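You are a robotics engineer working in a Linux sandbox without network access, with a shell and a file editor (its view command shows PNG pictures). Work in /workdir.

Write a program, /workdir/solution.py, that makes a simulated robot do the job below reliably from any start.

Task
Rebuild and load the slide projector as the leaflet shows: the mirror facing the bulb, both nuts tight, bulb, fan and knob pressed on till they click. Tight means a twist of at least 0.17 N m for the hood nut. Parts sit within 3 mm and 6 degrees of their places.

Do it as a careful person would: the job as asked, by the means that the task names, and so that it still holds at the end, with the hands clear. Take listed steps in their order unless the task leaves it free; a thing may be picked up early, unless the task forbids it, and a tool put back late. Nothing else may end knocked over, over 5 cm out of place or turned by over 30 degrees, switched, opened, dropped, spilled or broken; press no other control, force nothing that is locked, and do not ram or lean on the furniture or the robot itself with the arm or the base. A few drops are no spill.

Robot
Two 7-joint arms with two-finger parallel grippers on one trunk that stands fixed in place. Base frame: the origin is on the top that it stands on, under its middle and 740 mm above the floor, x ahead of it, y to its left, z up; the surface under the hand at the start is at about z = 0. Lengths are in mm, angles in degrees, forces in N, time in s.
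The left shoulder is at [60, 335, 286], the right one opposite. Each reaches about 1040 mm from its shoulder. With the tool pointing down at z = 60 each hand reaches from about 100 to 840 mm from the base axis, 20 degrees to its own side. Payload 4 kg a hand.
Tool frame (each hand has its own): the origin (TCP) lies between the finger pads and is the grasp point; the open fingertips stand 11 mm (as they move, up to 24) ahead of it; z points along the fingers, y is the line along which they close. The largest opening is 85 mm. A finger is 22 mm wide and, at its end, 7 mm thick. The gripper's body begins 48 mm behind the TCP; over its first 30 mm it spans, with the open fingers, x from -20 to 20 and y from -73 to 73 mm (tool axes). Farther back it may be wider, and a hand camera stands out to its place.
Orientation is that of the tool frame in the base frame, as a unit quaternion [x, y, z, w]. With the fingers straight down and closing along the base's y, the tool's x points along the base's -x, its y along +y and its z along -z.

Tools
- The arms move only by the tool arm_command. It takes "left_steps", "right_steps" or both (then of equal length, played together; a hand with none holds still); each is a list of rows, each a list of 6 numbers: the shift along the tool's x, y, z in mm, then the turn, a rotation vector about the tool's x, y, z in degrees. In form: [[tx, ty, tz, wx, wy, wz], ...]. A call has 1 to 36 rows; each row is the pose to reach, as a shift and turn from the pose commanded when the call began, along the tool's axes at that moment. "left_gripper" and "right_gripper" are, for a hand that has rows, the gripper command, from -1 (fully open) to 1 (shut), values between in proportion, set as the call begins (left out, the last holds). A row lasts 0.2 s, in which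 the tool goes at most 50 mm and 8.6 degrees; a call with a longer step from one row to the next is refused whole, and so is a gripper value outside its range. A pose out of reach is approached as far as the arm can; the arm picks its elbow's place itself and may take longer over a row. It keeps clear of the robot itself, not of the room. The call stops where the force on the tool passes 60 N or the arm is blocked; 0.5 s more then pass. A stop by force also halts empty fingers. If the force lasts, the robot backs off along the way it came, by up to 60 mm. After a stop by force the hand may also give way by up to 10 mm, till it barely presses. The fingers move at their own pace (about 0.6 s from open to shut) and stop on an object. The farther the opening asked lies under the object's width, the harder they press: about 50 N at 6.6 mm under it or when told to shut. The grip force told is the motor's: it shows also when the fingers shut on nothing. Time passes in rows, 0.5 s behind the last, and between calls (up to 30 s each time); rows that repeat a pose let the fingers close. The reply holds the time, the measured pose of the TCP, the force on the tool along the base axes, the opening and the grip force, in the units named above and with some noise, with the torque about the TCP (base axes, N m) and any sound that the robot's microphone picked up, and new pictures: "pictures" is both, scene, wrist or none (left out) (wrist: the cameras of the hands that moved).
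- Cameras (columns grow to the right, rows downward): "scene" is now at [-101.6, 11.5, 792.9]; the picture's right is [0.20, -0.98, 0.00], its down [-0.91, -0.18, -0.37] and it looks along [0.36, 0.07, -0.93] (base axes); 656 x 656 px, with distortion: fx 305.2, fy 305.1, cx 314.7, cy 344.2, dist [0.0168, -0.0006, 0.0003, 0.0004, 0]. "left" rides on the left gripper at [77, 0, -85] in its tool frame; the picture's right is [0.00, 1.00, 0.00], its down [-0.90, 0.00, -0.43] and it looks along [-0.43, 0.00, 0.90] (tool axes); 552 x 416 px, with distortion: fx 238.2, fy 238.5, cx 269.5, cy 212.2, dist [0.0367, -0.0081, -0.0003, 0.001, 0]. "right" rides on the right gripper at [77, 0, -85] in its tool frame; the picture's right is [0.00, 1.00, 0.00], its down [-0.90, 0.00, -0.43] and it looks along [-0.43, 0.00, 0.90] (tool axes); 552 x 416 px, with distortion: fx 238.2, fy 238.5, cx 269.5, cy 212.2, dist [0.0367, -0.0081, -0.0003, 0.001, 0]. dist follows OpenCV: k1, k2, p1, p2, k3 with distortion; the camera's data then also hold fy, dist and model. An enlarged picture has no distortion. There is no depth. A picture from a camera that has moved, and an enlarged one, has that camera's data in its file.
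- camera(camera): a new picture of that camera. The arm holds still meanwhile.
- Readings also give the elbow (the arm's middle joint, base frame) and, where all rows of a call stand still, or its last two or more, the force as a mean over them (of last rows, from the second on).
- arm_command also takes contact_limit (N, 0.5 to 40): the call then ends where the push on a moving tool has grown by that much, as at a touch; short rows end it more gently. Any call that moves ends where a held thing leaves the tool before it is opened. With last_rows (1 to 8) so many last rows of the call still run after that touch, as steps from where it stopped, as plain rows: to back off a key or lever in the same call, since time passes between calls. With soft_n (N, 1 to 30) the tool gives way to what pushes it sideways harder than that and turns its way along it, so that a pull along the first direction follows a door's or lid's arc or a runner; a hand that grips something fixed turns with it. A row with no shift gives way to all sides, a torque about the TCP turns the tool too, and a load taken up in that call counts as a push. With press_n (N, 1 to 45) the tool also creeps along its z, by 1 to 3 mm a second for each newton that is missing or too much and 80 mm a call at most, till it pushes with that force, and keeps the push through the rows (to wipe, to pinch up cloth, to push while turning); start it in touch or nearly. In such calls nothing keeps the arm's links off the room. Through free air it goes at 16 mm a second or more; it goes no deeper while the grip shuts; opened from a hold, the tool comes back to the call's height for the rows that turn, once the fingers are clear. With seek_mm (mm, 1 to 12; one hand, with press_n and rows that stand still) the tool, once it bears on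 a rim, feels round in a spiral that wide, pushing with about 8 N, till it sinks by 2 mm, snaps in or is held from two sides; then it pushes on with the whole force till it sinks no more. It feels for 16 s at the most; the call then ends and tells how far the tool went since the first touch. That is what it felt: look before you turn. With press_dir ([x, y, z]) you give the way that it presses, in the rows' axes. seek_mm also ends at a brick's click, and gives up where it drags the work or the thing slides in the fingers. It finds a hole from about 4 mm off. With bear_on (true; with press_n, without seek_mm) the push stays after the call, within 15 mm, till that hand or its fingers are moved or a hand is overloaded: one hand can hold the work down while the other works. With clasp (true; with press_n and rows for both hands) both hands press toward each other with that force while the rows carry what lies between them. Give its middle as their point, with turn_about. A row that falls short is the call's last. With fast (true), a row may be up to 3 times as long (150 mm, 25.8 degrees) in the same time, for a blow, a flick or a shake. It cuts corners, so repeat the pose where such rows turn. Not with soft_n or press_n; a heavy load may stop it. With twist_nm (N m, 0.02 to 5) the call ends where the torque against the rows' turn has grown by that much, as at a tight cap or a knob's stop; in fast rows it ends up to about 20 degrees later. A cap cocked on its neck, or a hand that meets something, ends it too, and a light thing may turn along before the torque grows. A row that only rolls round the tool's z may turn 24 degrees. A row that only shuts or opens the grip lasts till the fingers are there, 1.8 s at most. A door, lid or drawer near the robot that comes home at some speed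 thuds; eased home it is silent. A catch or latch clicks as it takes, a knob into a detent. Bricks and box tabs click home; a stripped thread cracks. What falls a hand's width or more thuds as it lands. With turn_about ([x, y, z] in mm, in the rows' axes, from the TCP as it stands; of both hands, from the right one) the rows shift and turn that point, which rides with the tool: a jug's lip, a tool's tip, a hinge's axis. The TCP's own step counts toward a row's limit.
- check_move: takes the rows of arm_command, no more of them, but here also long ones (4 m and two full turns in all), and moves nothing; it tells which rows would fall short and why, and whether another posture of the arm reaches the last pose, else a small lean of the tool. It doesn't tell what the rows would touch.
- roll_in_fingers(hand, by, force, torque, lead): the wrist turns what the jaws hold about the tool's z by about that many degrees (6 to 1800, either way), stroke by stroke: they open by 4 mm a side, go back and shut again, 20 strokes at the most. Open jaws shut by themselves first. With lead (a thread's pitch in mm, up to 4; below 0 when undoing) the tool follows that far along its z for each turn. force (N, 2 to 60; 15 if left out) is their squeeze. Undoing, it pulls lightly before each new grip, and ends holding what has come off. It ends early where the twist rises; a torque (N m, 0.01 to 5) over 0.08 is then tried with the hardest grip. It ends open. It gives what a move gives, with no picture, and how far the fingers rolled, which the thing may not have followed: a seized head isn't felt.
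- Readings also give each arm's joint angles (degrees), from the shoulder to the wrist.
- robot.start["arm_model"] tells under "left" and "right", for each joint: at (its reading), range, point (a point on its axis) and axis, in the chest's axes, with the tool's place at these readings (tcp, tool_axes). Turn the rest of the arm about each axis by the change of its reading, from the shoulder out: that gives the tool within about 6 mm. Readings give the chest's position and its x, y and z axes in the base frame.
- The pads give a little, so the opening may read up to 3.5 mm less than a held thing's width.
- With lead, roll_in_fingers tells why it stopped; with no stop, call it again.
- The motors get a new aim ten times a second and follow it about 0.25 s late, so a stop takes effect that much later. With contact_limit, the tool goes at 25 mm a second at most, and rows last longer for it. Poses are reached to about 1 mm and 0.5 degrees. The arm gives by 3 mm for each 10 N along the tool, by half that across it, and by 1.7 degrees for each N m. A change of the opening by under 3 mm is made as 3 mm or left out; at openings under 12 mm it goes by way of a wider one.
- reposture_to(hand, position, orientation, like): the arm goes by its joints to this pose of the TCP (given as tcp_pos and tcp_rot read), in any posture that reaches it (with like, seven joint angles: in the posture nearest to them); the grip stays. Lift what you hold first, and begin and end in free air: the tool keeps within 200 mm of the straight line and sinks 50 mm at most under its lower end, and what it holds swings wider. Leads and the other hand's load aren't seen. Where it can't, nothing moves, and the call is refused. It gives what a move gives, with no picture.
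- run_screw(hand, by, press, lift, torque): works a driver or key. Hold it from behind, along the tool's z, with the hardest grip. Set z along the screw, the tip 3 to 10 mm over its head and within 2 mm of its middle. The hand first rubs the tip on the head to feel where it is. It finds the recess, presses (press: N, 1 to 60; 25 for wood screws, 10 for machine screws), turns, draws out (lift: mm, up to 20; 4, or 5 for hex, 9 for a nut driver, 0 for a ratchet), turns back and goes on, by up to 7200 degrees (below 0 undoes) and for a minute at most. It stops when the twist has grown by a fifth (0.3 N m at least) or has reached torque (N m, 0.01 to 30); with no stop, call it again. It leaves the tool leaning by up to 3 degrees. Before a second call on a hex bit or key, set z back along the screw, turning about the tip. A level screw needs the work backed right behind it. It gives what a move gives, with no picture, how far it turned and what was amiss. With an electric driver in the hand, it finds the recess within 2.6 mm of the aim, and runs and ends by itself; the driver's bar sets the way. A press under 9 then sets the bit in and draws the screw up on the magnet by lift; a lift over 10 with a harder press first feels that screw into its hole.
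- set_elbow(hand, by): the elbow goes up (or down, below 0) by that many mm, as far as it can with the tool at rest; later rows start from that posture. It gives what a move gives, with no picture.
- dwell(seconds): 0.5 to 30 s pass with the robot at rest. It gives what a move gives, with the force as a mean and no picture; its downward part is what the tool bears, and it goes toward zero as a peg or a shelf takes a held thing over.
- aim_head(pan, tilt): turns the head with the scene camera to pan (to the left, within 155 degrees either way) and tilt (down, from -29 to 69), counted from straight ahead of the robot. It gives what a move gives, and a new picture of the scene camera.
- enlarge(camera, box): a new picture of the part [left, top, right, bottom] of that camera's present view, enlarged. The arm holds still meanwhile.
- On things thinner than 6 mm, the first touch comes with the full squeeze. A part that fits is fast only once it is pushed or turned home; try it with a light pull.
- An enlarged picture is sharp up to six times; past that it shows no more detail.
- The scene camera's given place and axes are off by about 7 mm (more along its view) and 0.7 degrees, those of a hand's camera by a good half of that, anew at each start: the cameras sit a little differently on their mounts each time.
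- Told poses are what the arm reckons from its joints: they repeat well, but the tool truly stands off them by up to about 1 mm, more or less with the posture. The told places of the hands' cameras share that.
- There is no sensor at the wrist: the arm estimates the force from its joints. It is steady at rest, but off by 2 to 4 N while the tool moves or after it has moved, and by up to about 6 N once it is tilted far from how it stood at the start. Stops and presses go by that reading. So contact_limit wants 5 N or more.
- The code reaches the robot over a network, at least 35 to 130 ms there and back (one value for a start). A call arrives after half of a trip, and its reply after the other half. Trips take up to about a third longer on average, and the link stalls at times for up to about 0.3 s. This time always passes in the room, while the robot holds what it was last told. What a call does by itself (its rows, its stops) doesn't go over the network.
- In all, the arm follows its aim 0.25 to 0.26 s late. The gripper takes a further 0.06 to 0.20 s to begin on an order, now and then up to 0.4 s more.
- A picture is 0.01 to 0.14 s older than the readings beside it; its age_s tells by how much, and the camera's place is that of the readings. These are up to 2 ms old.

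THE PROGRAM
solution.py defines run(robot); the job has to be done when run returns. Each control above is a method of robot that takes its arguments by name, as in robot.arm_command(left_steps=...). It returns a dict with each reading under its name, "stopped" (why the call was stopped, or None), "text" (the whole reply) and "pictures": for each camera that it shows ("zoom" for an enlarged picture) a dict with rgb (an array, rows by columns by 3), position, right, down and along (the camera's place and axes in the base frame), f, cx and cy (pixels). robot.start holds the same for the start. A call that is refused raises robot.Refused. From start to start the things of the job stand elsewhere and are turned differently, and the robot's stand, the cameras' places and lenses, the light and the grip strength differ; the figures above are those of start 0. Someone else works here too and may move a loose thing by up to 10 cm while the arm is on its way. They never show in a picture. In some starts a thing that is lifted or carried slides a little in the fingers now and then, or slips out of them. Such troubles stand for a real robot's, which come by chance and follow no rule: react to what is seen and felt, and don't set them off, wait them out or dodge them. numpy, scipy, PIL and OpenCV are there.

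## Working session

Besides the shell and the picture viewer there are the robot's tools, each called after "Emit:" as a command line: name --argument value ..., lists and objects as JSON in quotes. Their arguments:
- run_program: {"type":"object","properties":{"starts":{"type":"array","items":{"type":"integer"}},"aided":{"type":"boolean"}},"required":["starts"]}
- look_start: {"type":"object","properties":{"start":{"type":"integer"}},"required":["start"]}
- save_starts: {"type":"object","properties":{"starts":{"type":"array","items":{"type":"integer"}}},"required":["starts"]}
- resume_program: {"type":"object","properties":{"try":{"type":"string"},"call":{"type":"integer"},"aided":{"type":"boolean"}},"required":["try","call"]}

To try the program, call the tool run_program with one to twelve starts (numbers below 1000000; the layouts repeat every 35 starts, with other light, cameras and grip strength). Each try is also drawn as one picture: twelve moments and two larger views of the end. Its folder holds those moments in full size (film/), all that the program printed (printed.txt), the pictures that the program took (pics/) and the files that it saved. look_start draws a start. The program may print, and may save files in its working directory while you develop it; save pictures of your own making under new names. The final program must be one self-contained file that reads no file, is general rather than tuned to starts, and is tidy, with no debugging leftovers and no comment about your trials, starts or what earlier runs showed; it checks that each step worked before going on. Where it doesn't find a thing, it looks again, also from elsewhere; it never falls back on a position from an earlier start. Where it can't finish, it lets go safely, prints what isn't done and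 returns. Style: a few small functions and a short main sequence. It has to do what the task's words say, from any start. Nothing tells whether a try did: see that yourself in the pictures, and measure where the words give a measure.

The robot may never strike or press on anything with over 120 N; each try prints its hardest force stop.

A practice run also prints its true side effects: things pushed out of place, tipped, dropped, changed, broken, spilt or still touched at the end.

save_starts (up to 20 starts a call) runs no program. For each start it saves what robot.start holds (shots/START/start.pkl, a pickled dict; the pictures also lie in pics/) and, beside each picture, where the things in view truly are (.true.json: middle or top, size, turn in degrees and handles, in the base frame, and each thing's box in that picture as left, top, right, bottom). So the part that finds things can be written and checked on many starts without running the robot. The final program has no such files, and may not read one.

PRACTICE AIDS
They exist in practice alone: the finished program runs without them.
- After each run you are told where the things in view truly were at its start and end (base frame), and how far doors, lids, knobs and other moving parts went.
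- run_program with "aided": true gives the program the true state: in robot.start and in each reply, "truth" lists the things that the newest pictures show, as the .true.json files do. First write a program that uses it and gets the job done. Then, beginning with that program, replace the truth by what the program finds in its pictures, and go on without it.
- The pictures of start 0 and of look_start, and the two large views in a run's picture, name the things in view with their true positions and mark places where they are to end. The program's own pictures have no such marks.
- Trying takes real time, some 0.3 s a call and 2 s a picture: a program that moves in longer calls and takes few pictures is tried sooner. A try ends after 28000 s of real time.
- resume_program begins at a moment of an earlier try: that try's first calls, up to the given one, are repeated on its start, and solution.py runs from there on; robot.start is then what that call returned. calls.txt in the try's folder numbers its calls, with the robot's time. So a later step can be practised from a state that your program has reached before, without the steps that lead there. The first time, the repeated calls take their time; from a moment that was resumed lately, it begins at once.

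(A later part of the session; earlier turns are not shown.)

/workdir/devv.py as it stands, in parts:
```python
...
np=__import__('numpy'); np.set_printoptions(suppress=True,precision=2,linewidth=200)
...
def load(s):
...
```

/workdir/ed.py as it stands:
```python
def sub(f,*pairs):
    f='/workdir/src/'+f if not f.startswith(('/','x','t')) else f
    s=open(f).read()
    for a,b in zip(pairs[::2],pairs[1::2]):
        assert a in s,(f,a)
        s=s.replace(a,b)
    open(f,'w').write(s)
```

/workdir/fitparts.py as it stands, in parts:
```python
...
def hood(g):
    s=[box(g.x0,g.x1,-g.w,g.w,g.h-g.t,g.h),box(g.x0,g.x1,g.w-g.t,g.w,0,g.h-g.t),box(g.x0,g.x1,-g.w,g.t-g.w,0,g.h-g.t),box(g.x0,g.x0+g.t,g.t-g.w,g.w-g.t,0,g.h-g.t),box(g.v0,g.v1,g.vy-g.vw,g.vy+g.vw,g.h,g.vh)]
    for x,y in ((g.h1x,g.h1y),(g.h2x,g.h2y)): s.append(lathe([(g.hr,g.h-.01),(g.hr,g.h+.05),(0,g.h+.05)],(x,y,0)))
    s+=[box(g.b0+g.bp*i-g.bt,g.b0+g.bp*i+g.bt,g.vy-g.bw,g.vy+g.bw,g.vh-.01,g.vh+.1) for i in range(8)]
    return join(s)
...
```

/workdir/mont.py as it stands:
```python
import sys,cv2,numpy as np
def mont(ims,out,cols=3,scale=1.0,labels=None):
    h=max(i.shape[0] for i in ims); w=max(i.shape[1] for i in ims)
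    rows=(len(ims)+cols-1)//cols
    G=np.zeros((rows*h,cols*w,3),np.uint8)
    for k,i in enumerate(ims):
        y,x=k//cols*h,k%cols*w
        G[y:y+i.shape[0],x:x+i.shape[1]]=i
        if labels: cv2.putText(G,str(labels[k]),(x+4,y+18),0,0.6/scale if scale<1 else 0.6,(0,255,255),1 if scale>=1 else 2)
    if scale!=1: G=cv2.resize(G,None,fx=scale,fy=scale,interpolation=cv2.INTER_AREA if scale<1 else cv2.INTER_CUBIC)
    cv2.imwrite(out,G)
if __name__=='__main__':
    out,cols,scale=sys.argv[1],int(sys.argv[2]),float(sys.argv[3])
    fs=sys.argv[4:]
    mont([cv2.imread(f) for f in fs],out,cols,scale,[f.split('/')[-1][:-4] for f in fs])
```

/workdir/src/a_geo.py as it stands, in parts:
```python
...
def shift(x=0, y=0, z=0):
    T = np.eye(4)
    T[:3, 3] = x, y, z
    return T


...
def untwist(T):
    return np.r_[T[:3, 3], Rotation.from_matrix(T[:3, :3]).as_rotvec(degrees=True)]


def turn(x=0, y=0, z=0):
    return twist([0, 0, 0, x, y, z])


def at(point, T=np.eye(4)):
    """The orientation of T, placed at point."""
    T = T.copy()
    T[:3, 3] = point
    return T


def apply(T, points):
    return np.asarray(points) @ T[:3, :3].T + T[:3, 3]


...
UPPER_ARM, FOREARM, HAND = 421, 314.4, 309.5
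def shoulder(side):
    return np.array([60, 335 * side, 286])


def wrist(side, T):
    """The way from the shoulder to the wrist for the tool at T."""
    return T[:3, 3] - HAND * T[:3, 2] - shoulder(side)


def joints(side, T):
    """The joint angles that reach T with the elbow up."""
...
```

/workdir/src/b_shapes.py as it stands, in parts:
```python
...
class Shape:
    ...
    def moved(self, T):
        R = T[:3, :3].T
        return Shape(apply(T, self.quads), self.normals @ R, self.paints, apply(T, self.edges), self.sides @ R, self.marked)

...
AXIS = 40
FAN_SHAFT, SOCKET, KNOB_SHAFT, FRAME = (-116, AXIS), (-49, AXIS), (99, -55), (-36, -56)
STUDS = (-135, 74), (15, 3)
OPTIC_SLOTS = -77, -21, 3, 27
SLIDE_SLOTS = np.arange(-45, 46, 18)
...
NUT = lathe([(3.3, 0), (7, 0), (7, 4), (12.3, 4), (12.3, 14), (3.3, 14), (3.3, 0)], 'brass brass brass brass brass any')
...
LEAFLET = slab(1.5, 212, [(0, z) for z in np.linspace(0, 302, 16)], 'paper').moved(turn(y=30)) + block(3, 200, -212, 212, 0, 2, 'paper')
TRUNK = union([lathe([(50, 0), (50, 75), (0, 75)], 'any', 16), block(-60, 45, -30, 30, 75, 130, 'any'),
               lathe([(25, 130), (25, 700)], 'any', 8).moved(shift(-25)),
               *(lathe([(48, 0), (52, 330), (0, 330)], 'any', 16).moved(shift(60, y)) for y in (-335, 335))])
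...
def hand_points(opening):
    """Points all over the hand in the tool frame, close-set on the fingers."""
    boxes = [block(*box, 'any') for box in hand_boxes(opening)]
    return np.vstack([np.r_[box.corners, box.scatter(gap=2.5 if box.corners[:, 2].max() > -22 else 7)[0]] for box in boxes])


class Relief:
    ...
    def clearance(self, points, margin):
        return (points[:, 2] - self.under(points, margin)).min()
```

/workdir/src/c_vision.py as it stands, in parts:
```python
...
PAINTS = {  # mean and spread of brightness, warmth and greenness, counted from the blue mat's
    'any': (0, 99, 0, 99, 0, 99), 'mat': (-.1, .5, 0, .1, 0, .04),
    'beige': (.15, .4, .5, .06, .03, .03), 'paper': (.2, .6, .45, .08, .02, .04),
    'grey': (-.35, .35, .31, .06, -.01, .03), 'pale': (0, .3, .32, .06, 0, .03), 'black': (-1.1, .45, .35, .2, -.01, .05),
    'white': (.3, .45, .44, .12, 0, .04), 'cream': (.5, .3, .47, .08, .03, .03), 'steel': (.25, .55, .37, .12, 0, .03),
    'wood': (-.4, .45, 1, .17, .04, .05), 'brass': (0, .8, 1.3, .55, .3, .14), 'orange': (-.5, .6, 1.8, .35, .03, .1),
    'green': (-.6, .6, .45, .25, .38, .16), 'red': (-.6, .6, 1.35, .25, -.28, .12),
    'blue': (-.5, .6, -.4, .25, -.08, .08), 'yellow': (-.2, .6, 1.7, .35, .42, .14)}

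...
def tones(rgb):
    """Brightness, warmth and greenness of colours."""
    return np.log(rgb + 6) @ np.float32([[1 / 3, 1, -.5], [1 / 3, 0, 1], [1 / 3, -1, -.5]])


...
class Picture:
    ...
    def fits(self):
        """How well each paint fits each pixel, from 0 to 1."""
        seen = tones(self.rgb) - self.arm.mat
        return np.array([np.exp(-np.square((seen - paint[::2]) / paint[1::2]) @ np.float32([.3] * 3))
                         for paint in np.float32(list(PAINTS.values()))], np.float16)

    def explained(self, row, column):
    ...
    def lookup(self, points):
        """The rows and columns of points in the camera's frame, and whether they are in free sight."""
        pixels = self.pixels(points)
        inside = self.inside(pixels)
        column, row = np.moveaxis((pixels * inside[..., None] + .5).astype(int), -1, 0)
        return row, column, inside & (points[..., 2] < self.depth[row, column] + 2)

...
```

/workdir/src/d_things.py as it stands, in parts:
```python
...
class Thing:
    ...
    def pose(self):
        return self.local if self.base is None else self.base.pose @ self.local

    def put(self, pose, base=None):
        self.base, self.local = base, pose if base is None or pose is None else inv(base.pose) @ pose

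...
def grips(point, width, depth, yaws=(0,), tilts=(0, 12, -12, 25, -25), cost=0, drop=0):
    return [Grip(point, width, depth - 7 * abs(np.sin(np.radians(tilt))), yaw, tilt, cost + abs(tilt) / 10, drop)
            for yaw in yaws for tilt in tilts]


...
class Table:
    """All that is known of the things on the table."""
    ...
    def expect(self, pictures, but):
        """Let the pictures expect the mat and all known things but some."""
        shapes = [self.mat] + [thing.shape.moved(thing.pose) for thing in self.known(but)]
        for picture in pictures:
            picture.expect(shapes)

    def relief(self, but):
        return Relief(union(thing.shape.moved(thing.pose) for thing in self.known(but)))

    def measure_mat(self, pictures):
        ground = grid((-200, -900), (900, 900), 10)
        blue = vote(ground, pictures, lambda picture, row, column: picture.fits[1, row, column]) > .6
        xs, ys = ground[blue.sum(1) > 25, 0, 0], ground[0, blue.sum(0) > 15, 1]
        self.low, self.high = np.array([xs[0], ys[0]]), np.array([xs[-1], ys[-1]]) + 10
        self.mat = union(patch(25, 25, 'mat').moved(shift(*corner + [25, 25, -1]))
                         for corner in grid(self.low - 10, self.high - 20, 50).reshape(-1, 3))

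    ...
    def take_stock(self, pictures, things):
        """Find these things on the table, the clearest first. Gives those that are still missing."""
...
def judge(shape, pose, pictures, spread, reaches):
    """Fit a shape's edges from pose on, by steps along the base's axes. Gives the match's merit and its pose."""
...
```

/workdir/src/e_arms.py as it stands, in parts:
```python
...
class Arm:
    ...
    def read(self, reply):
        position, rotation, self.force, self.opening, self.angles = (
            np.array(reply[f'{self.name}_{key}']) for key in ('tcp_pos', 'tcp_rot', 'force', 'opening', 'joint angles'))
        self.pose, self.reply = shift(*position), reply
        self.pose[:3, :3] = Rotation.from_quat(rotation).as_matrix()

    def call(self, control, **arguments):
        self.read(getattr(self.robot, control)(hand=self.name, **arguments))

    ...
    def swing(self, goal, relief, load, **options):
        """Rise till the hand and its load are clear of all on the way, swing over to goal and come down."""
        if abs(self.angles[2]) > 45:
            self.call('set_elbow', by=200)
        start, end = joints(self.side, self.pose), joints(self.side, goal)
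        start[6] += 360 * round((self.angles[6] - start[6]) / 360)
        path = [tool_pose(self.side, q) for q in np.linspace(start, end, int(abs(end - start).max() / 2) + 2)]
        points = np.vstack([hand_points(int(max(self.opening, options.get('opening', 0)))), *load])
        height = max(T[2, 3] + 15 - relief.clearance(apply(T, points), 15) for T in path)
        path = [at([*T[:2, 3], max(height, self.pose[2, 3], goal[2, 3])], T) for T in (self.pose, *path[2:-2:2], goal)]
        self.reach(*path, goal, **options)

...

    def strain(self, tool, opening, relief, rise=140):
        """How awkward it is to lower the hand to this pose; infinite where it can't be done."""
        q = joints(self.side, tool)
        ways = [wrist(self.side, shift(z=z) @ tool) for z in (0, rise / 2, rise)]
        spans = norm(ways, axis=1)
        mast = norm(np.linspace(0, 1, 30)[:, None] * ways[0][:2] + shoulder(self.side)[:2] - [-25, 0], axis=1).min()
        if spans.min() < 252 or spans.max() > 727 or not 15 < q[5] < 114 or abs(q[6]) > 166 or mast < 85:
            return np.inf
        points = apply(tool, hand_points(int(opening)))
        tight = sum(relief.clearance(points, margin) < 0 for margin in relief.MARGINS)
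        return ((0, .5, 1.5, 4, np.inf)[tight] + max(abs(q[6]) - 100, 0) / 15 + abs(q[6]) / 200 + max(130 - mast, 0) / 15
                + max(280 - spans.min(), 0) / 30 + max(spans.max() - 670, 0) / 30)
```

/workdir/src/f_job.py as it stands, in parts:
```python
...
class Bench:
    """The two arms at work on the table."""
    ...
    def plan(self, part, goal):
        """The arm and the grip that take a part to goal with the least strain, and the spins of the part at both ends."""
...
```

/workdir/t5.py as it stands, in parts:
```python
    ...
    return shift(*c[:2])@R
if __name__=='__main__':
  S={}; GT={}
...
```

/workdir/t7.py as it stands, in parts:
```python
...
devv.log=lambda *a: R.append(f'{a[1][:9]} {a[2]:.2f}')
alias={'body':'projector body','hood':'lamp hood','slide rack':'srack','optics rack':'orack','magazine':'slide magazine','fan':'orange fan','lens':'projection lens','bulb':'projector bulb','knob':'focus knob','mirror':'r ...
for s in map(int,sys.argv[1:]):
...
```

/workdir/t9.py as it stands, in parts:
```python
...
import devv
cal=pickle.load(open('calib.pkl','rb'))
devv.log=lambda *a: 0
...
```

```bash
cd /workdir; ./lg 015_start2 '#76' v | grep -v '^ [Fa~]'; for s in 4 5; do ./lg 015_start$s 'plan fan' v | grep -v '^ [Fa~]'; done
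```

```text
 #76 t=205.0 right 7 [0. 0. 0. 0. 0. 0.] {'press_n': 15, 'press_dir': [0.00, 0.00, 0.99]} -> [398.2, 87.2, 87.9] F[-2.0, -1.2, 15.5] o15.8 q[ 44 44 -12 84 11 53 -19] 
gap [-0.48 0.27 1.03] 
 #77 t=207.0 right 7 [0. 0. 0. 0. 0. 0.] {'press_n': 30, 'press_dir': [0.00, 0.00, 0.99]} -> [398.3, 87.5, 86.9] F[-5.4, -5.4, 30.2] o15.8 q[ 44 44 -12 84 11 52 -19] 
gap [-0.9 0.38 0.03] 
 #78 t=209.0 right 7 [0. 0. 0. 0. 0. 0.] {'press_n': 44, 'press_dir': [0.00, 0.00, 0.99]} -> [398.8, 88.0, 83.6] F[-7.7, -8.5, 43.4] o15.8 q[ 44 45 -12 84 11 52 -19] ['heard: snap']
gap [-1.43 1.03 -3.27] 
 #79 t=211.1 right 8 [0. 0. 0. 0. 0. 0.] {'press_n': 2, 'press_dir': [0.00, 0.00, 0.99]} -> [398.6, 87.6, 83.6] F[0.8, 4.9, 2.6] o15.8 q[ 44 45 -12 85 11 52 -19] 
 #80 t=212.5 right 3 [0. 0. 0. 0. 0. 0.] {'right_gripper': 0.39} -> [398.6, 86.5, 83.6] F[-1.0, 2.6, 2.6] o25.6 q[ 44 45 -12 84 11 52 -19] 
 #81 t=214.1 right 5 [ -0. 0.1 -30. -0. 0. -0. ] -> [398.3, 86.9, 114.3] F[0.6, 0.0, 0.4] o25.6 q[ 44 42 -12 83 10 56 -19] 
 #82 t=215.6 right 4 [ 0. 0.2 -40. 0. 0. -0. ] {'right_gripper': 0.39} -> [398.2, 87.0, 153.9] F[1.7, 0.6, -0.2] o25.6 q[ 44 39 -13 80 10 62 -18] 
body 0.77 [-0.1 -0.25 0.21 -0.06] [0.28 0.16 0.35 0.09] [6]
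refit fan 1.19 [0.06 0.09 0.19] [-0.05 -0.06 0.16] [7]
==== checkpoint fan call 83 cpu 46.32 
plan bulb inf left 0 
Traceback (most recent call last):
<run_path>.Trouble: the bulb is out of reach
 
plan fan 1.64 right 0 
 #61 t=179.2 left 21 [ 363.1 -212.7 -101.6 -0.6 9.7 5. ] -> [347.9, 540.2, 400.8] F[0.6, 0.1, 0.4] o85.2 q[-23 6 16 83 -3 91 -9] 
 #62 t=180.9 left 5 [ 14. -75.4 -1.8 1.3 0.3 0.6] -> [301.5, 600.6, 400.4] F[0.9, 0.9, -0.2] o85.2 q[-30 6 21 83 -2 91 3] 
 #63 t=181.8 set_elbow right {'by': 200} -> [299.6, -599.6, 402.4] F[-1.2, 0.8, -1.4] o85.2 q[ 1 8 58 84 -7 92 9] ['right hand out of reach, approached as far as the arm can: row 1']
 #64 t=187.2 right 21 [-231.7 -508.2 -3.3 0.3 0.2 -24.2] {'right_gripper': 0.29} -> [522.6, -87.0, 402.5] F[-2.1, 1.1, -0.1] o29.5 q[ 46 33 42 49 -22 104 -38] 
 #65 t=191.1 right 20 [-469.6 -176.6 259.2 0.1 -0.1 -16.5] {'right_gripper': 0.29} -> [194.2, 251.4, 400.8] F[-0.6, 0.4, -0.5] o29.5 q[ 77 49 -1 14 1 117 -85] ['right hand out of reach, approached as far as the arm can: row 13 (row 13: joint 6 at its end (1 is at the shoulder); short by 32.0 mm and 1.0 degrees)']
Traceback (most recent call last):
<run_path>.Trouble: the right arm fell short
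 
plan fan 2.62 right 2 
 #62 t=178.9 left 21 [ 374.1 -244.6 -99.4 -1.8 9.4 -2.7] -> [365.0, 514.6, 398.4] F[0.5, -0.2, 0.9] o85.2 q[-24 6 10 84 -3 91 -13] 
 #63 t=180.7 left 6 [ 19.7 -106.2 -3.2 1.6 0.5 -0.8] -> [300.9, 601.0, 398.9] F[-0.5, -0.6, 0.6] o85.2 q[-34 6 17 83 -2 91 3] 
 #64 t=181.5 set_elbow right {'by': 200} -> [300.8, -599.1, 400.4] F[0.7, 1.9, 0.0] o85.2 q[-3 8 54 84 -6 92 9] ['right hand out of reach, approached as far as the arm can: row 1']
 #65 t=186.9 right 21 [-269.8 -495.1 -0.1 5. -6.5 -8.7] {'right_gripper': 0.29} -> [486.6, -66.3, 399.7] F[0.3, 1.0, -1.1] o30.7 q[ 46 26 35 60 -23 98 -56] 
 #66 t=191.5 right 20 [-435.1 19.8 305.7 -5.9 -6.2 -2.3] {'right_gripper': 0.29} -> [131.4, 231.3, 140.2] F[-1.8, 1.6, -0.1] o30.7 q[ 91 41 25 82 -33 60 -92] 
refit fan 1.25 [-1.1 -1.82 0.28] [-0.01 -0.01 -0.18] [1]
 #68 t=193.6 right 11 [-6.3 2. 74.9 0.2 0.1 -0.1] -> [112.2, 243.2, 228.3] F[-1.3, 2.0, -0.2] o30.7 q[ 94 37 28 73 -29 71 -99] ['right hand out of reach, approached as far as the arm can: row 6 (row 6: the arm would meet the other arm; short by 9.0 mm and 0.0 degrees)']
Traceback (most recent call last):
<run_path>.Trouble: the right arm fell short
 
```

```bash
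cd /workdir; cat > mkstates.py <<'E'
from devv import *
import devv
cal=pickle.load(open('calib.pkl','rb'))
devv.log=lambda *a,**k: 0
for s in map(int,sys.argv[1:]):
    arms,P,truth=load(s); P=[p for p in P if p.name=='survey']
    for h in arms: arms[h].eye=cal[s,h][0]
    W=Table(); W.measure_mat(P); miss=W.take_stock(P,W.loose)
    g=[t for t in truth if t['name']=='lamp hood'][0]
    if abs(untwist(turn(z=-g['yaw'])@W.hood.pose)[5])>90: W.hood.put(W.hood.pose@turn(z=180))
    print(s,[m.name for m in miss],[(t['name'],t['centre']) for t in truth if 'nut' in t['name']])
    pickle.dump({x.name:(getattr(x.base,'name',None),x.local) for x in (*W.loose,*W.optics,*W.slides)},open(f'tmp/layout{s}.pkl','wb'))
E
(OMP_NUM_THREADS=1 python3 mkstates.py 0 1 2 3 4 5 > tmp/a.txt 2>&1 &) ; OMP_NUM_THREADS=1 python3 mkstates.py 6 7 8 9 10 11; sleep 25; cat tmp/a.txt; python3 mont.py tmp/m.png 3 1 $(ls runs/011_start3/pics/*zoom.png | sed -n '3,8p') 
```

```text
6 [] []
7 [] []
8 [] [('hood nut', [343.0, -288.0, 7.0])]
9 [] []
10 [] []
11 [] []
0 [] []
1 [] []
2 [] []
3 ['rear nut'] []
4 [] []
5 [] []
```

View /workdir/tmp/m.png

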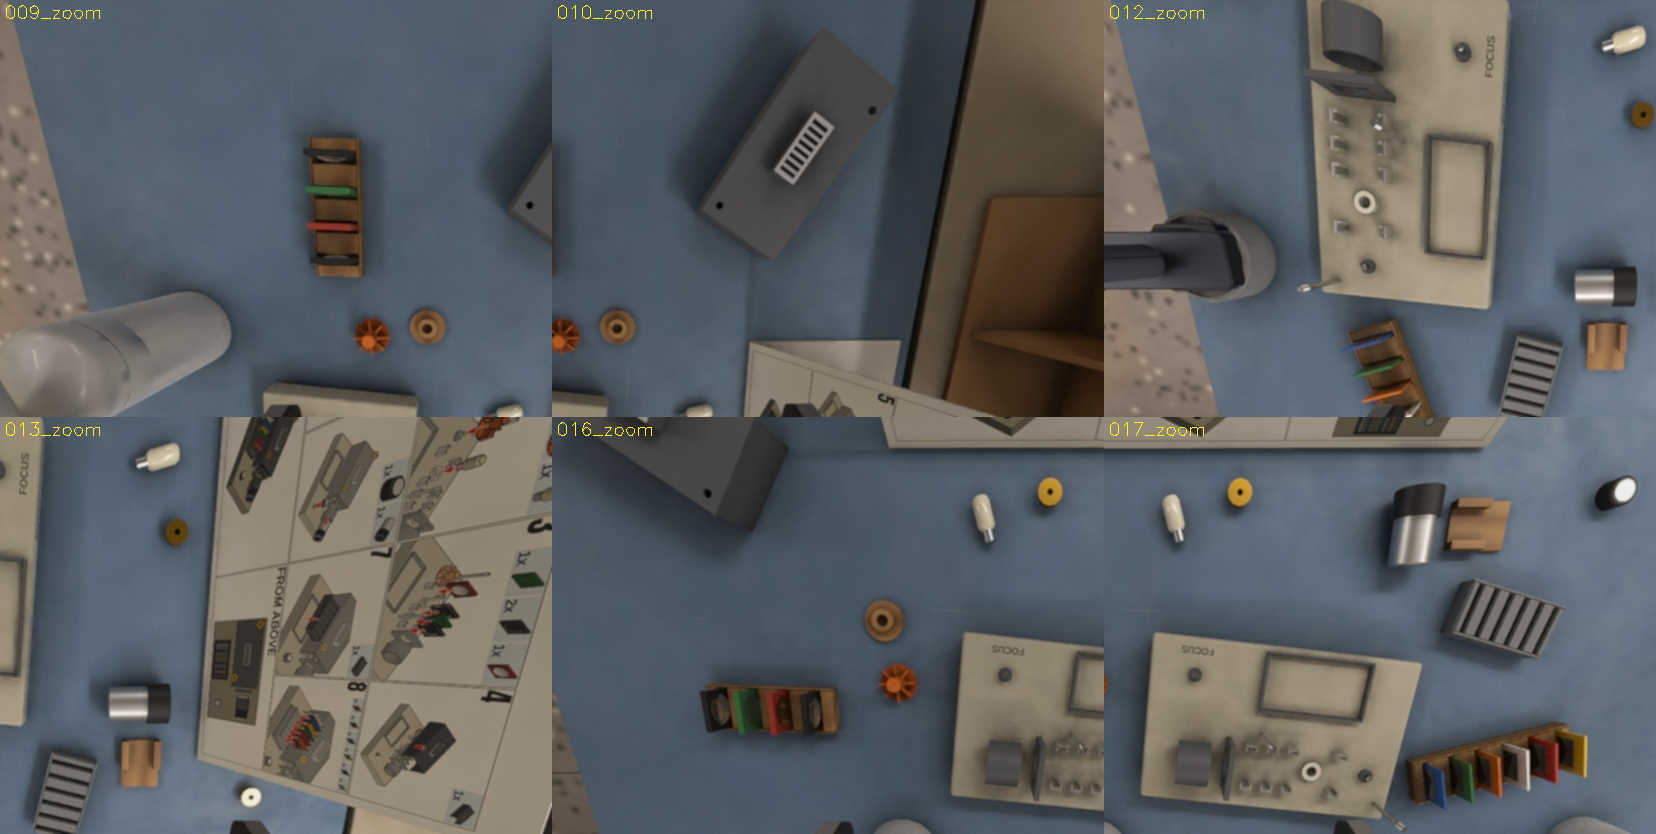

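```bash
cd /workdir; cat > t9.py <<'E'
from devv import *
import devv
cal=pickle.load(open('calib.pkl','rb'))
devv.log=lambda *a: 0
s=3
arms,P,truth=load(s); P=[p for p in P if p.name=='survey']
for h in arms: arms[h].eye=cal[s,h][0]
W=Table(); W.measure_mat(P); W.take_stock(P,W.loose[:2])
p=P[3]; C=inv(p.view); d=C[:3,:3]@np.r_[(np.array([250,380])-p.centre)/p.f,1]; X=C[:3,3]+d*(14-C[2,3])/d[2]; print(X)
W.expect(P,[]); ims=[]
for p in P:
    r,c,free=p.lookup(apply(p.view,X[None]))
    if r[0]:
        print(free,p.rgb[r[0]+4,c[0]+4],tones(p.rgb[r[0]+4,c[0]+4])-p.arm.mat); im=np.pad(p.raw['rgb'][...,::-1],((40,40),(40,40),(0,0))); ims.append(cv2.resize(im[r[0]:r[0]+80,c[0]:c[0]+80],None,fx=3,fy=3))
print(judge(NUT,shift(*X[:2]),P,[4,4,.3,.05,.05,6],np.geomspace(6,1.5,6)))
mont(ims,'tmp/m.png',5,1)
E
OMP_NUM_THREADS=1 python3 t9.py
```

```text
[ 590.86 -160.16   14.  ]
[ True] [236.49 237.01 217.88] [0.9  0.35 0.03]
[ True] [220.88 228.2  204.17] [0.63 0.4  0.05]
(np.float64(0.5172932049866811), array([[   1.  ,   -0.  ,    0.  ,  591.63],
       [   0.  ,    1.  ,    0.  , -157.75],
       [  -0.  ,   -0.  ,    1.  ,   -0.  ],
       [   0.  ,    0.  ,    0.  ,    1.  ]]))
```

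View /workdir/tmp/m.png

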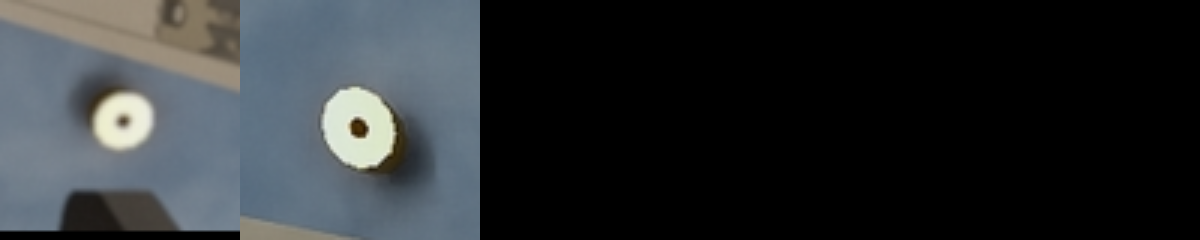

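```bash
cd /workdir; python3 - <<'E'
from ed import sub
sub('c_vision.py',"'yellow': (-.2, .6, 1.7, .35, .42, .14)}","'yellow': (-.2, .6, 1.7, .35, .42, .14), 'glare': (.85, .3, .45, .2, .05, .08)}",
"""        return np.array([np.exp(-np.square((seen - paint[::2]) / paint[1::2]) @ np.float32([.3] * 3))
                         for paint in np.float32(list(PAINTS.values()))], np.float16)
""","""        fits = {name: np.exp(-np.square((seen - np.float32(paint[::2])) / np.float32(paint[1::2])) @ np.float32([.3] * 3))
                for name, paint in PAINTS.items()}
        fits['brass'] = np.maximum(fits['brass'], .8 * fits['glare'])
        return np.array(list(fits.values()), np.float16)
""")
s=open('src/e_arms.py').read()
i=s.index("    def strain(self")
s=s[:i]+'''    def strain(self, tool, opening, relief, rise=130):
        """How awkward it is to lower the hand to this pose; infinite where it can't be done."""
        q, own = joints(self.side, tool), shoulder(self.side)[:2]
        spans = [norm(wrist(self.side, shift(z=z) @ tool)) for z in (0, rise / 2, rise)]
        hand = np.linspace(*apply(tool, [[0, 0, -HAND], [0, 0, -90]])[:, :2], 10)
        links = np.r_[np.linspace(own, hand[0], 30), hand]
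        room = min(norm(links - MAST, axis=1).min() - 85, norm(links - own * [1, -1], axis=1).min() - 135,
                   norm(hand - own, axis=1).min() - 120)
        if min(spans) < 252 or max(spans) > 727 or not 15 < q[5] < 114 or abs(q[6]) > 166 or room < 0:
            return np.inf
        points = apply(tool, hand_points(int(opening)))
        tight = sum(relief.clearance(points, margin) < 0 for margin in relief.MARGINS)
        return ((0, .5, 1.5, 4, np.inf)[tight] + max(abs(q[6]) - 100, 0) / 15 + abs(q[6]) / 200 + max(60 - room, 0) / 15
                + max(280 - min(spans), 0) / 30 + max(max(spans) - 670, 0) / 30)
'''
open('src/e_arms.py','w').write(s)
sub('b_shapes.py',"TRUNK = union","MAST = -25, 0\nTRUNK = union","8).moved(shift(-25))","8).moved(shift(*MAST))")
sub('e_arms.py','''        if abs(self.angles[2]) > 45:
            self.call('set_elbow', by=200)
        start, end = joints(self.side, self.pose), joints(self.side, goal)
''','''        start, end = joints(self.side, self.pose), joints(self.side, goal)
        sag = UPPER_ARM * (np.cos(np.radians(start[1])) - np.cos(np.radians(self.angles[1])))
        if sag > 50:
            self.call('set_elbow', by=float(sag - 10))
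''','''        path = [at([*T[:2, 3], max(height, self.pose[2, 3], goal[2, 3])], T) for T in (self.pose, *path[2:-2:2], goal)]
''','''        path = [self.pose, *path[2:-2:2], goal]
        heights = np.linspace(max(height, self.pose[2, 3]), max(height, goal[2, 3]), len(path))
        path = [at([*T[:2, 3], z], T) for T, z in zip(path, heights)]
''')
E
cat > t12.py <<'E'
from devv import *
exec(open('src/f_job.py').read())
def log(*a,**k):
    if a[0]=='plan': R.append(f'{a[1][:8]}:{a[2]:.1f}{a[3][0]}{a[4]}')
class Rob: start={f'{h}_{k}':v for h in('left','right') for k,v in dict(tcp_pos=[0,0,0],tcp_rot=[0,0,0,1],force=[0,0,0],opening=85).items()}|{'left_joint angles':[0]*7,'right_joint angles':[0]*7}
def layout(s):
    b=Bench(Rob); t=b.table; by={x.name:x for x in (*t.loose,*t.optics,*t.slides)}
    for n,(ba,l) in pickle.load(open(f'tmp/layout{s}.pkl','rb')).items(): by[n].base,by[n].local=by.get(ba),l
    if s==3: t.nuts[0].put(shift(591.6,-157.7))
    return b,t
def steps(t):
    body=t.body
    S=[(t.fan, body, shift(*FAN_SHAFT, 44)), (t.bulb, body, shift(*SOCKET, 40))]
    S+=[(p, body, shift(x, AXIS, 65)) for p, x in zip(t.optics, OPTIC_SLOTS)]+[(t.hood, body, shift(-53.5, AXIS, 40))]
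    S+=[(p, body, shift(*s, 102)) for p, s in zip(t.nuts, STUDS)]+[(t.knob, body, shift(*KNOB_SHAFT, 44)), (t.lens, body, shift(100.2, AXIS, 65)), (t.magazine, body, shift(*FRAME, 40))]
    return S+[(p, t.magazine, shift(x, 0, 31)) for p, x in zip(t.slides, SLIDE_SLOTS)]
if __name__=='__main__':
  for s in map(int,sys.argv[1:]):
    b,t=layout(s); R=[]
    for part,base,seat in steps(t):
        try: b.plan(part,base.pose@seat)
        except Trouble: pass
        part.put(base.pose@seat,base)
    print(s,*R)
E
OMP_NUM_THREADS=1 python3 t12.py 0 1 2 3 4 5 6 7 8 9 10 11
```

```text
0 fan:infl0 bulb:4.9l5 mirror:9.7r12 rear con:5.2r10 heat fil:infl0 front co:infl0 hood:0.6l5 rear nut:0.9r0 front nu:5.3r4 knob:2.8l4 lens:6.2r5 magazine:4.5r0 white sl:1.9l0 blue sli:1.9l0 yellow s:3.3l0 green sl:2.0l0 red slid:2.3l0 orange s:3.3r2
1 fan:0.8l0 bulb:infl0 mirror:6.3r15 rear con:4.9r11 heat fil:infl0 front co:infl0 hood:0.6l5 rear nut:0.8r0 front nu:0.5r0 knob:0.5r0 lens:2.1r0 magazine:4.3l0 white sl:2.3l0 blue sli:1.7r0 yellow s:4.5l0 green sl:1.7r0 red slid:2.6l0 orange s:1.8l0
2 fan:0.6r0 bulb:infl0 mirror:3.9l14 rear con:2.1r10 heat fil:infl0 front co:infl0 hood:0.3l5 rear nut:2.1r2 front nu:2.5r2 knob:2.6r4 lens:2.2r0 magazine:7.1l0 white sl:3.2l1 blue sli:1.8l0 yellow s:3.4r2 green sl:1.9l0 red slid:3.8r2 orange s:2.8l0
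3 fan:1.4l2 bulb:infl0 mirror:4.4l17 rear con:3.2l12 heat fil:infl0 front co:infl0 hood:3.0l4 rear nut:3.3r4 front nu:1.1l0 knob:0.0r0 lens:2.7r5 magazine:4.3r0 white sl:2.0l0 blue sli:2.1r0 yellow s:3.8l0 green sl:1.7l0 red slid:3.1l0 orange s:4.3l0
4 fan:3.8l4 bulb:infl0 mirror:3.2r11 rear con:3.4r10 heat fil:infl0 front co:infl0 hood:2.7l7 rear nut:0.5r0 front nu:0.5r0 knob:0.8r0 lens:2.6r5 magazine:4.2l0 white sl:3.5l0 blue sli:1.7l0 yellow s:6.0l0 green sl:1.8l0 red slid:4.5l0 orange s:4.9l0
5 fan:6.0r4 bulb:4.2l0 mirror:3.7l14 rear con:2.5l12 heat fil:infl0 front co:infl0 hood:2.4l7 rear nut:0.6r0 front nu:0.6r0 knob:0.2r0 lens:2.6r5 magazine:4.4l0 white sl:4.6r4 blue sli:1.8l0 yellow s:12.6r9 green sl:1.9l0 red slid:7.2l1 orange s:5.8l0
6 fan:1.6l2 bulb:infl0 mirror:1.3r10 rear con:1.4r15 heat fil:infl0 front co:infl0 hood:3.0l4 rear nut:1.2l0 front nu:0.5l0 knob:5.4l4 lens:3.0r2 magazine:4.5r0 white sl:3.9r2 blue sli:2.3r0 yellow s:4.6r4 green sl:3.0r2 red slid:4.6r4 orange s:4.2r4
7 fan:0.8l0 bulb:6.5l0 mirror:2.2l15 rear con:2.1l10 heat fil:infl0 front co:infl0 hood:0.4l5 rear nut:1.6l0 front nu:1.9r2 knob:0.1r0 lens:1.8l5 magazine:4.4r0 white sl:3.0r0 blue sli:1.9r0 yellow s:5.7r2 green sl:1.7r0 red slid:2.6l0 orange s:1.7r0
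8 fan:0.6l0 bulb:4.4l0 mirror:9.1r13 rear con:7.2r11 heat fil:infl0 front co:infl0 hood:0.8l5 rear nut:0.5l0 front nu:1.7l1 knob:1.5r1 lens:2.0r0 magazine:4.3r0 white sl:2.0l0 blue sli:1.6r0 yellow s:3.9l0 green sl:1.7r0 red slid:2.0l0 orange s:1.8r0
9 fan:infl0 bulb:infl0 mirror:2.7r10 rear con:4.6l14 heat fil:infl0 front co:infl0 hood:0.6l0 rear nut:3.7r4 front nu:0.6r0 knob:0.1r0 lens:3.0r2 magazine:4.7r0 white sl:1.8l0 blue sli:1.8l0 yellow s:1.8l0 green sl:1.8l0 red slid:1.8l0 orange s:1.8l0
10 fan:0.7l0 bulb:infl0 mirror:3.0l12 rear con:3.8l14 heat fil:infl0 front co:infl0 hood:1.3l5 rear nut:0.5l0 front nu:1.8r2 knob:0.1r0 lens:1.9r0 magazine:infl0 white sl:2.5l0 blue sli:3.4r0 yellow s:3.3l0 green sl:2.6r0 red slid:2.5l0 orange s:5.5l0
11 fan:1.3l2 bulb:infl0 mirror:6.0r11 rear con:3.7l17 heat fil:infl0 front co:infl0 hood:2.6l2 rear nut:3.3r4 front nu:3.0l2 knob:0.2r0 lens:2.1r5 magazine:4.8r0 white sl:2.3r0 blue sli:1.8l0 yellow s:2.2r0 green sl:1.8l0 red slid:2.2r0 orange s:3.1l1
```

```bash
cd /workdir; cat > t13.py <<'E'
from t12 import *
import t12; t12.R=[]
for s,name in ((2,'bulb'),(4,'bulb'),(10,'magazine')):
    b,t=layout(s)
    for part,base,seat in steps(t):
        if part.name==name: break
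        part.put(base.pose@seat,base)
    rel=t.relief([part]); print(s,name,part.pose[:3,3])
    for arm in b.arms:
      for g in part.grips[:2]:
        for lab,pose in (('pick',part.pose),('put',shift(z=g.drop)@base.pose@seat)):
            rows=[]
            for sp in part.spins:
                T=pose@sp@g.tool; q=joints(arm.side,T); c=rel.clearance(apply(T,hand_points(int(g.width+10))),1)
                if c>-3: rows.append((round(float(c),1),int(norm(wrist(arm.side,T))),*q[5:].astype(int).tolist(),round(float(arm.strain(T,g.width+10,rel)),1)))
            print(arm.name,part.grips.index(g),lab,rows[::max(1,len(rows)//6)])
E
python3 t13.py
```

```text
2 bulb [458.74 196.65   9.  ]
left 0 pick []
left 0 put [(27.0, 692, 114, -175, inf), (14.8, 658, 102, 156, 4.8), (13.0, 537, 73, 144, 3.7), (17.4, 360, 45, 155, 4.5), (13.0, 226, 49, -178, inf), (2.6, 492, 64, -144, 5.2)]
left 1 pick []
left 1 put [(15.2, 360, 45, -24, 0.1), (13.8, 253, 44, 0, 4.9), (21.6, 229, 49, -1, inf), (25.9, 492, 64, 35, 1.7), (25.2, 692, 114, 4, inf), (18.5, 680, 109, -15, 1.0), (14.2, 626, 93, -29, 1.6), (13.0, 537, 73, -35, 0.7), (17.3, 422, 52, -32, 0.7)]
right 0 pick []
right 0 put [(27.0, 515, 66, 140, 3.9), (14.8, 659, 99, 149, 4.2), (13.0, 720, 123, 174, inf), (17.4, 686, 108, -154, 5.5), (13.0, 564, 76, -141, 4.0), (2.6, 254, 44, -179, inf)]
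right 1 pick []
right 1 put [(15.2, 686, 108, 25, 1.2), (13.8, 613, 87, 36, 4.2), (21.6, 508, 64, 39, 0.2), (25.9, 254, 44, 0, 2.3), (25.2, 515, 66, -39, 0.7), (18.5, 618, 88, -35, 0.2), (14.2, 689, 109, -24, 2.8), (13.0, 720, 123, -5, inf), (17.3, 708, 117, 17, inf)]
4 bulb [413.33 250.98   9.01]
left 0 pick []
left 0 put [(27.1, 454, 64, -151, 4.7), (18.9, 580, 88, -159, 4.8), (13.0, 625, 99, -179, inf), (17.4, 581, 89, 159, 4.8), (13.0, 456, 64, 151, 4.2), (2.6, 155, 69, -179, inf)]
left 1 pick []
left 1 put [(15.2, 581, 89, -20, 0.1), (13.8, 506, 73, -27, 1.6), (17.6, 401, 55, -25, 0.1), (25.9, 155, 69, 0, inf), (25.2, 454, 64, 28, 0.6), (18.5, 546, 81, 25, 0.1), (19.3, 605, 94, 14, 1.6), (13.0, 625, 99, 0, 0.0), (17.3, 605, 94, -14, 0.6)]
right 0 pick []
right 0 put [(27.1, 251, 44, -179, inf), (18.9, 310, 40, 166, inf), (13.0, 489, 62, 142, 3.5), (17.4, 638, 94, 148, 4.0), (13.0, 709, 118, 171, inf), (2.6, 571, 78, -142, 10.3)]
right 1 pick []
right 1 put [(15.2, 638, 94, -31, 0.2), (13.8, 696, 113, -18, 3.0), (17.6, 712, 120, 2, inf), (25.9, 571, 78, 37, 4.4), (25.2, 251, 44, 0, inf), (18.5, 265, 42, -2, 0.5), (19.3, 367, 44, -25, 1.6), (13.0, 489, 62, -37, 0.2), (17.3, 596, 84, -35, 0.7)]
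10 magazine [ 203.7  -403.6    -0.03]
left 0 pick [(20.4, 754, 92, -72, inf), (20.4, 754, 92, 107, inf)]
left 0 put [(1.4, 332, 27, -137, 7.2), (1.4, 332, 27, 42, 4.2)]
left 1 pick [(19.7, 773, 95, 111, inf)]
left 1 put [(-1.1, 372, 39, -151, inf), (-1.0, 294, 18, 74, inf)]
right 0 pick [(20.4, 170, 6, -161, inf), (20.4, 170, 6, 18, inf)]
right 0 put [(1.4, 500, 45, 26, 4.1), (1.4, 500, 45, -153, 8.4)]
right 1 pick [(19.7, 221, 12, -176, inf)]
right 1 put [(-1.1, 450, 30, 37, inf), (-1.0, 549, 60, -159, inf)]
```

```bash
cd /workdir && ls && wc -l src/*.py && cat build.py
```

```text
__pycache__
ba.py
bodyP.pkl
build.py
calib.pkl
devv.py
ed.py
eng.py
fitbody.py
fitparts.py
gt.pkl
kin.py
lg
lib0.py
mkstates.py
mont.py
pics
runs
shots
solution.py
src
start0
t1.py
t10.py
t11.py
t12.py
t13.py
t2.py
t3.py
t4.py
t5.py
t6.py
t7.py
t8.py
t9.py
tmp
views2.pkl
x1.py
x2.py
   83 src/a_geo.py
  201 src/b_shapes.py
  254 src/c_vision.py
  171 src/d_things.py
  102 src/e_arms.py
  174 src/f_job.py
   82 src/z_dev.py
 1067 total
import sys,glob,re
# build.py final | build.py dev [extra.py]
src=''.join(open(f).read() for f in sorted(glob.glob('/workdir/src/[a-y]_*.py')))
if sys.argv[1]=='final':
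    src=''.join(l for l in src.splitlines(True) if not l.rstrip().endswith('#dev'))
else:
    src+=open('/workdir/src/z_dev.py').read()
    for f in sys.argv[2:]: src+='\n\n'+open(f).read()
open('/workdir/solution.py','w').write(src)
compile(src,'solution.py','exec'); print(len(src.splitlines()),'lines')
```

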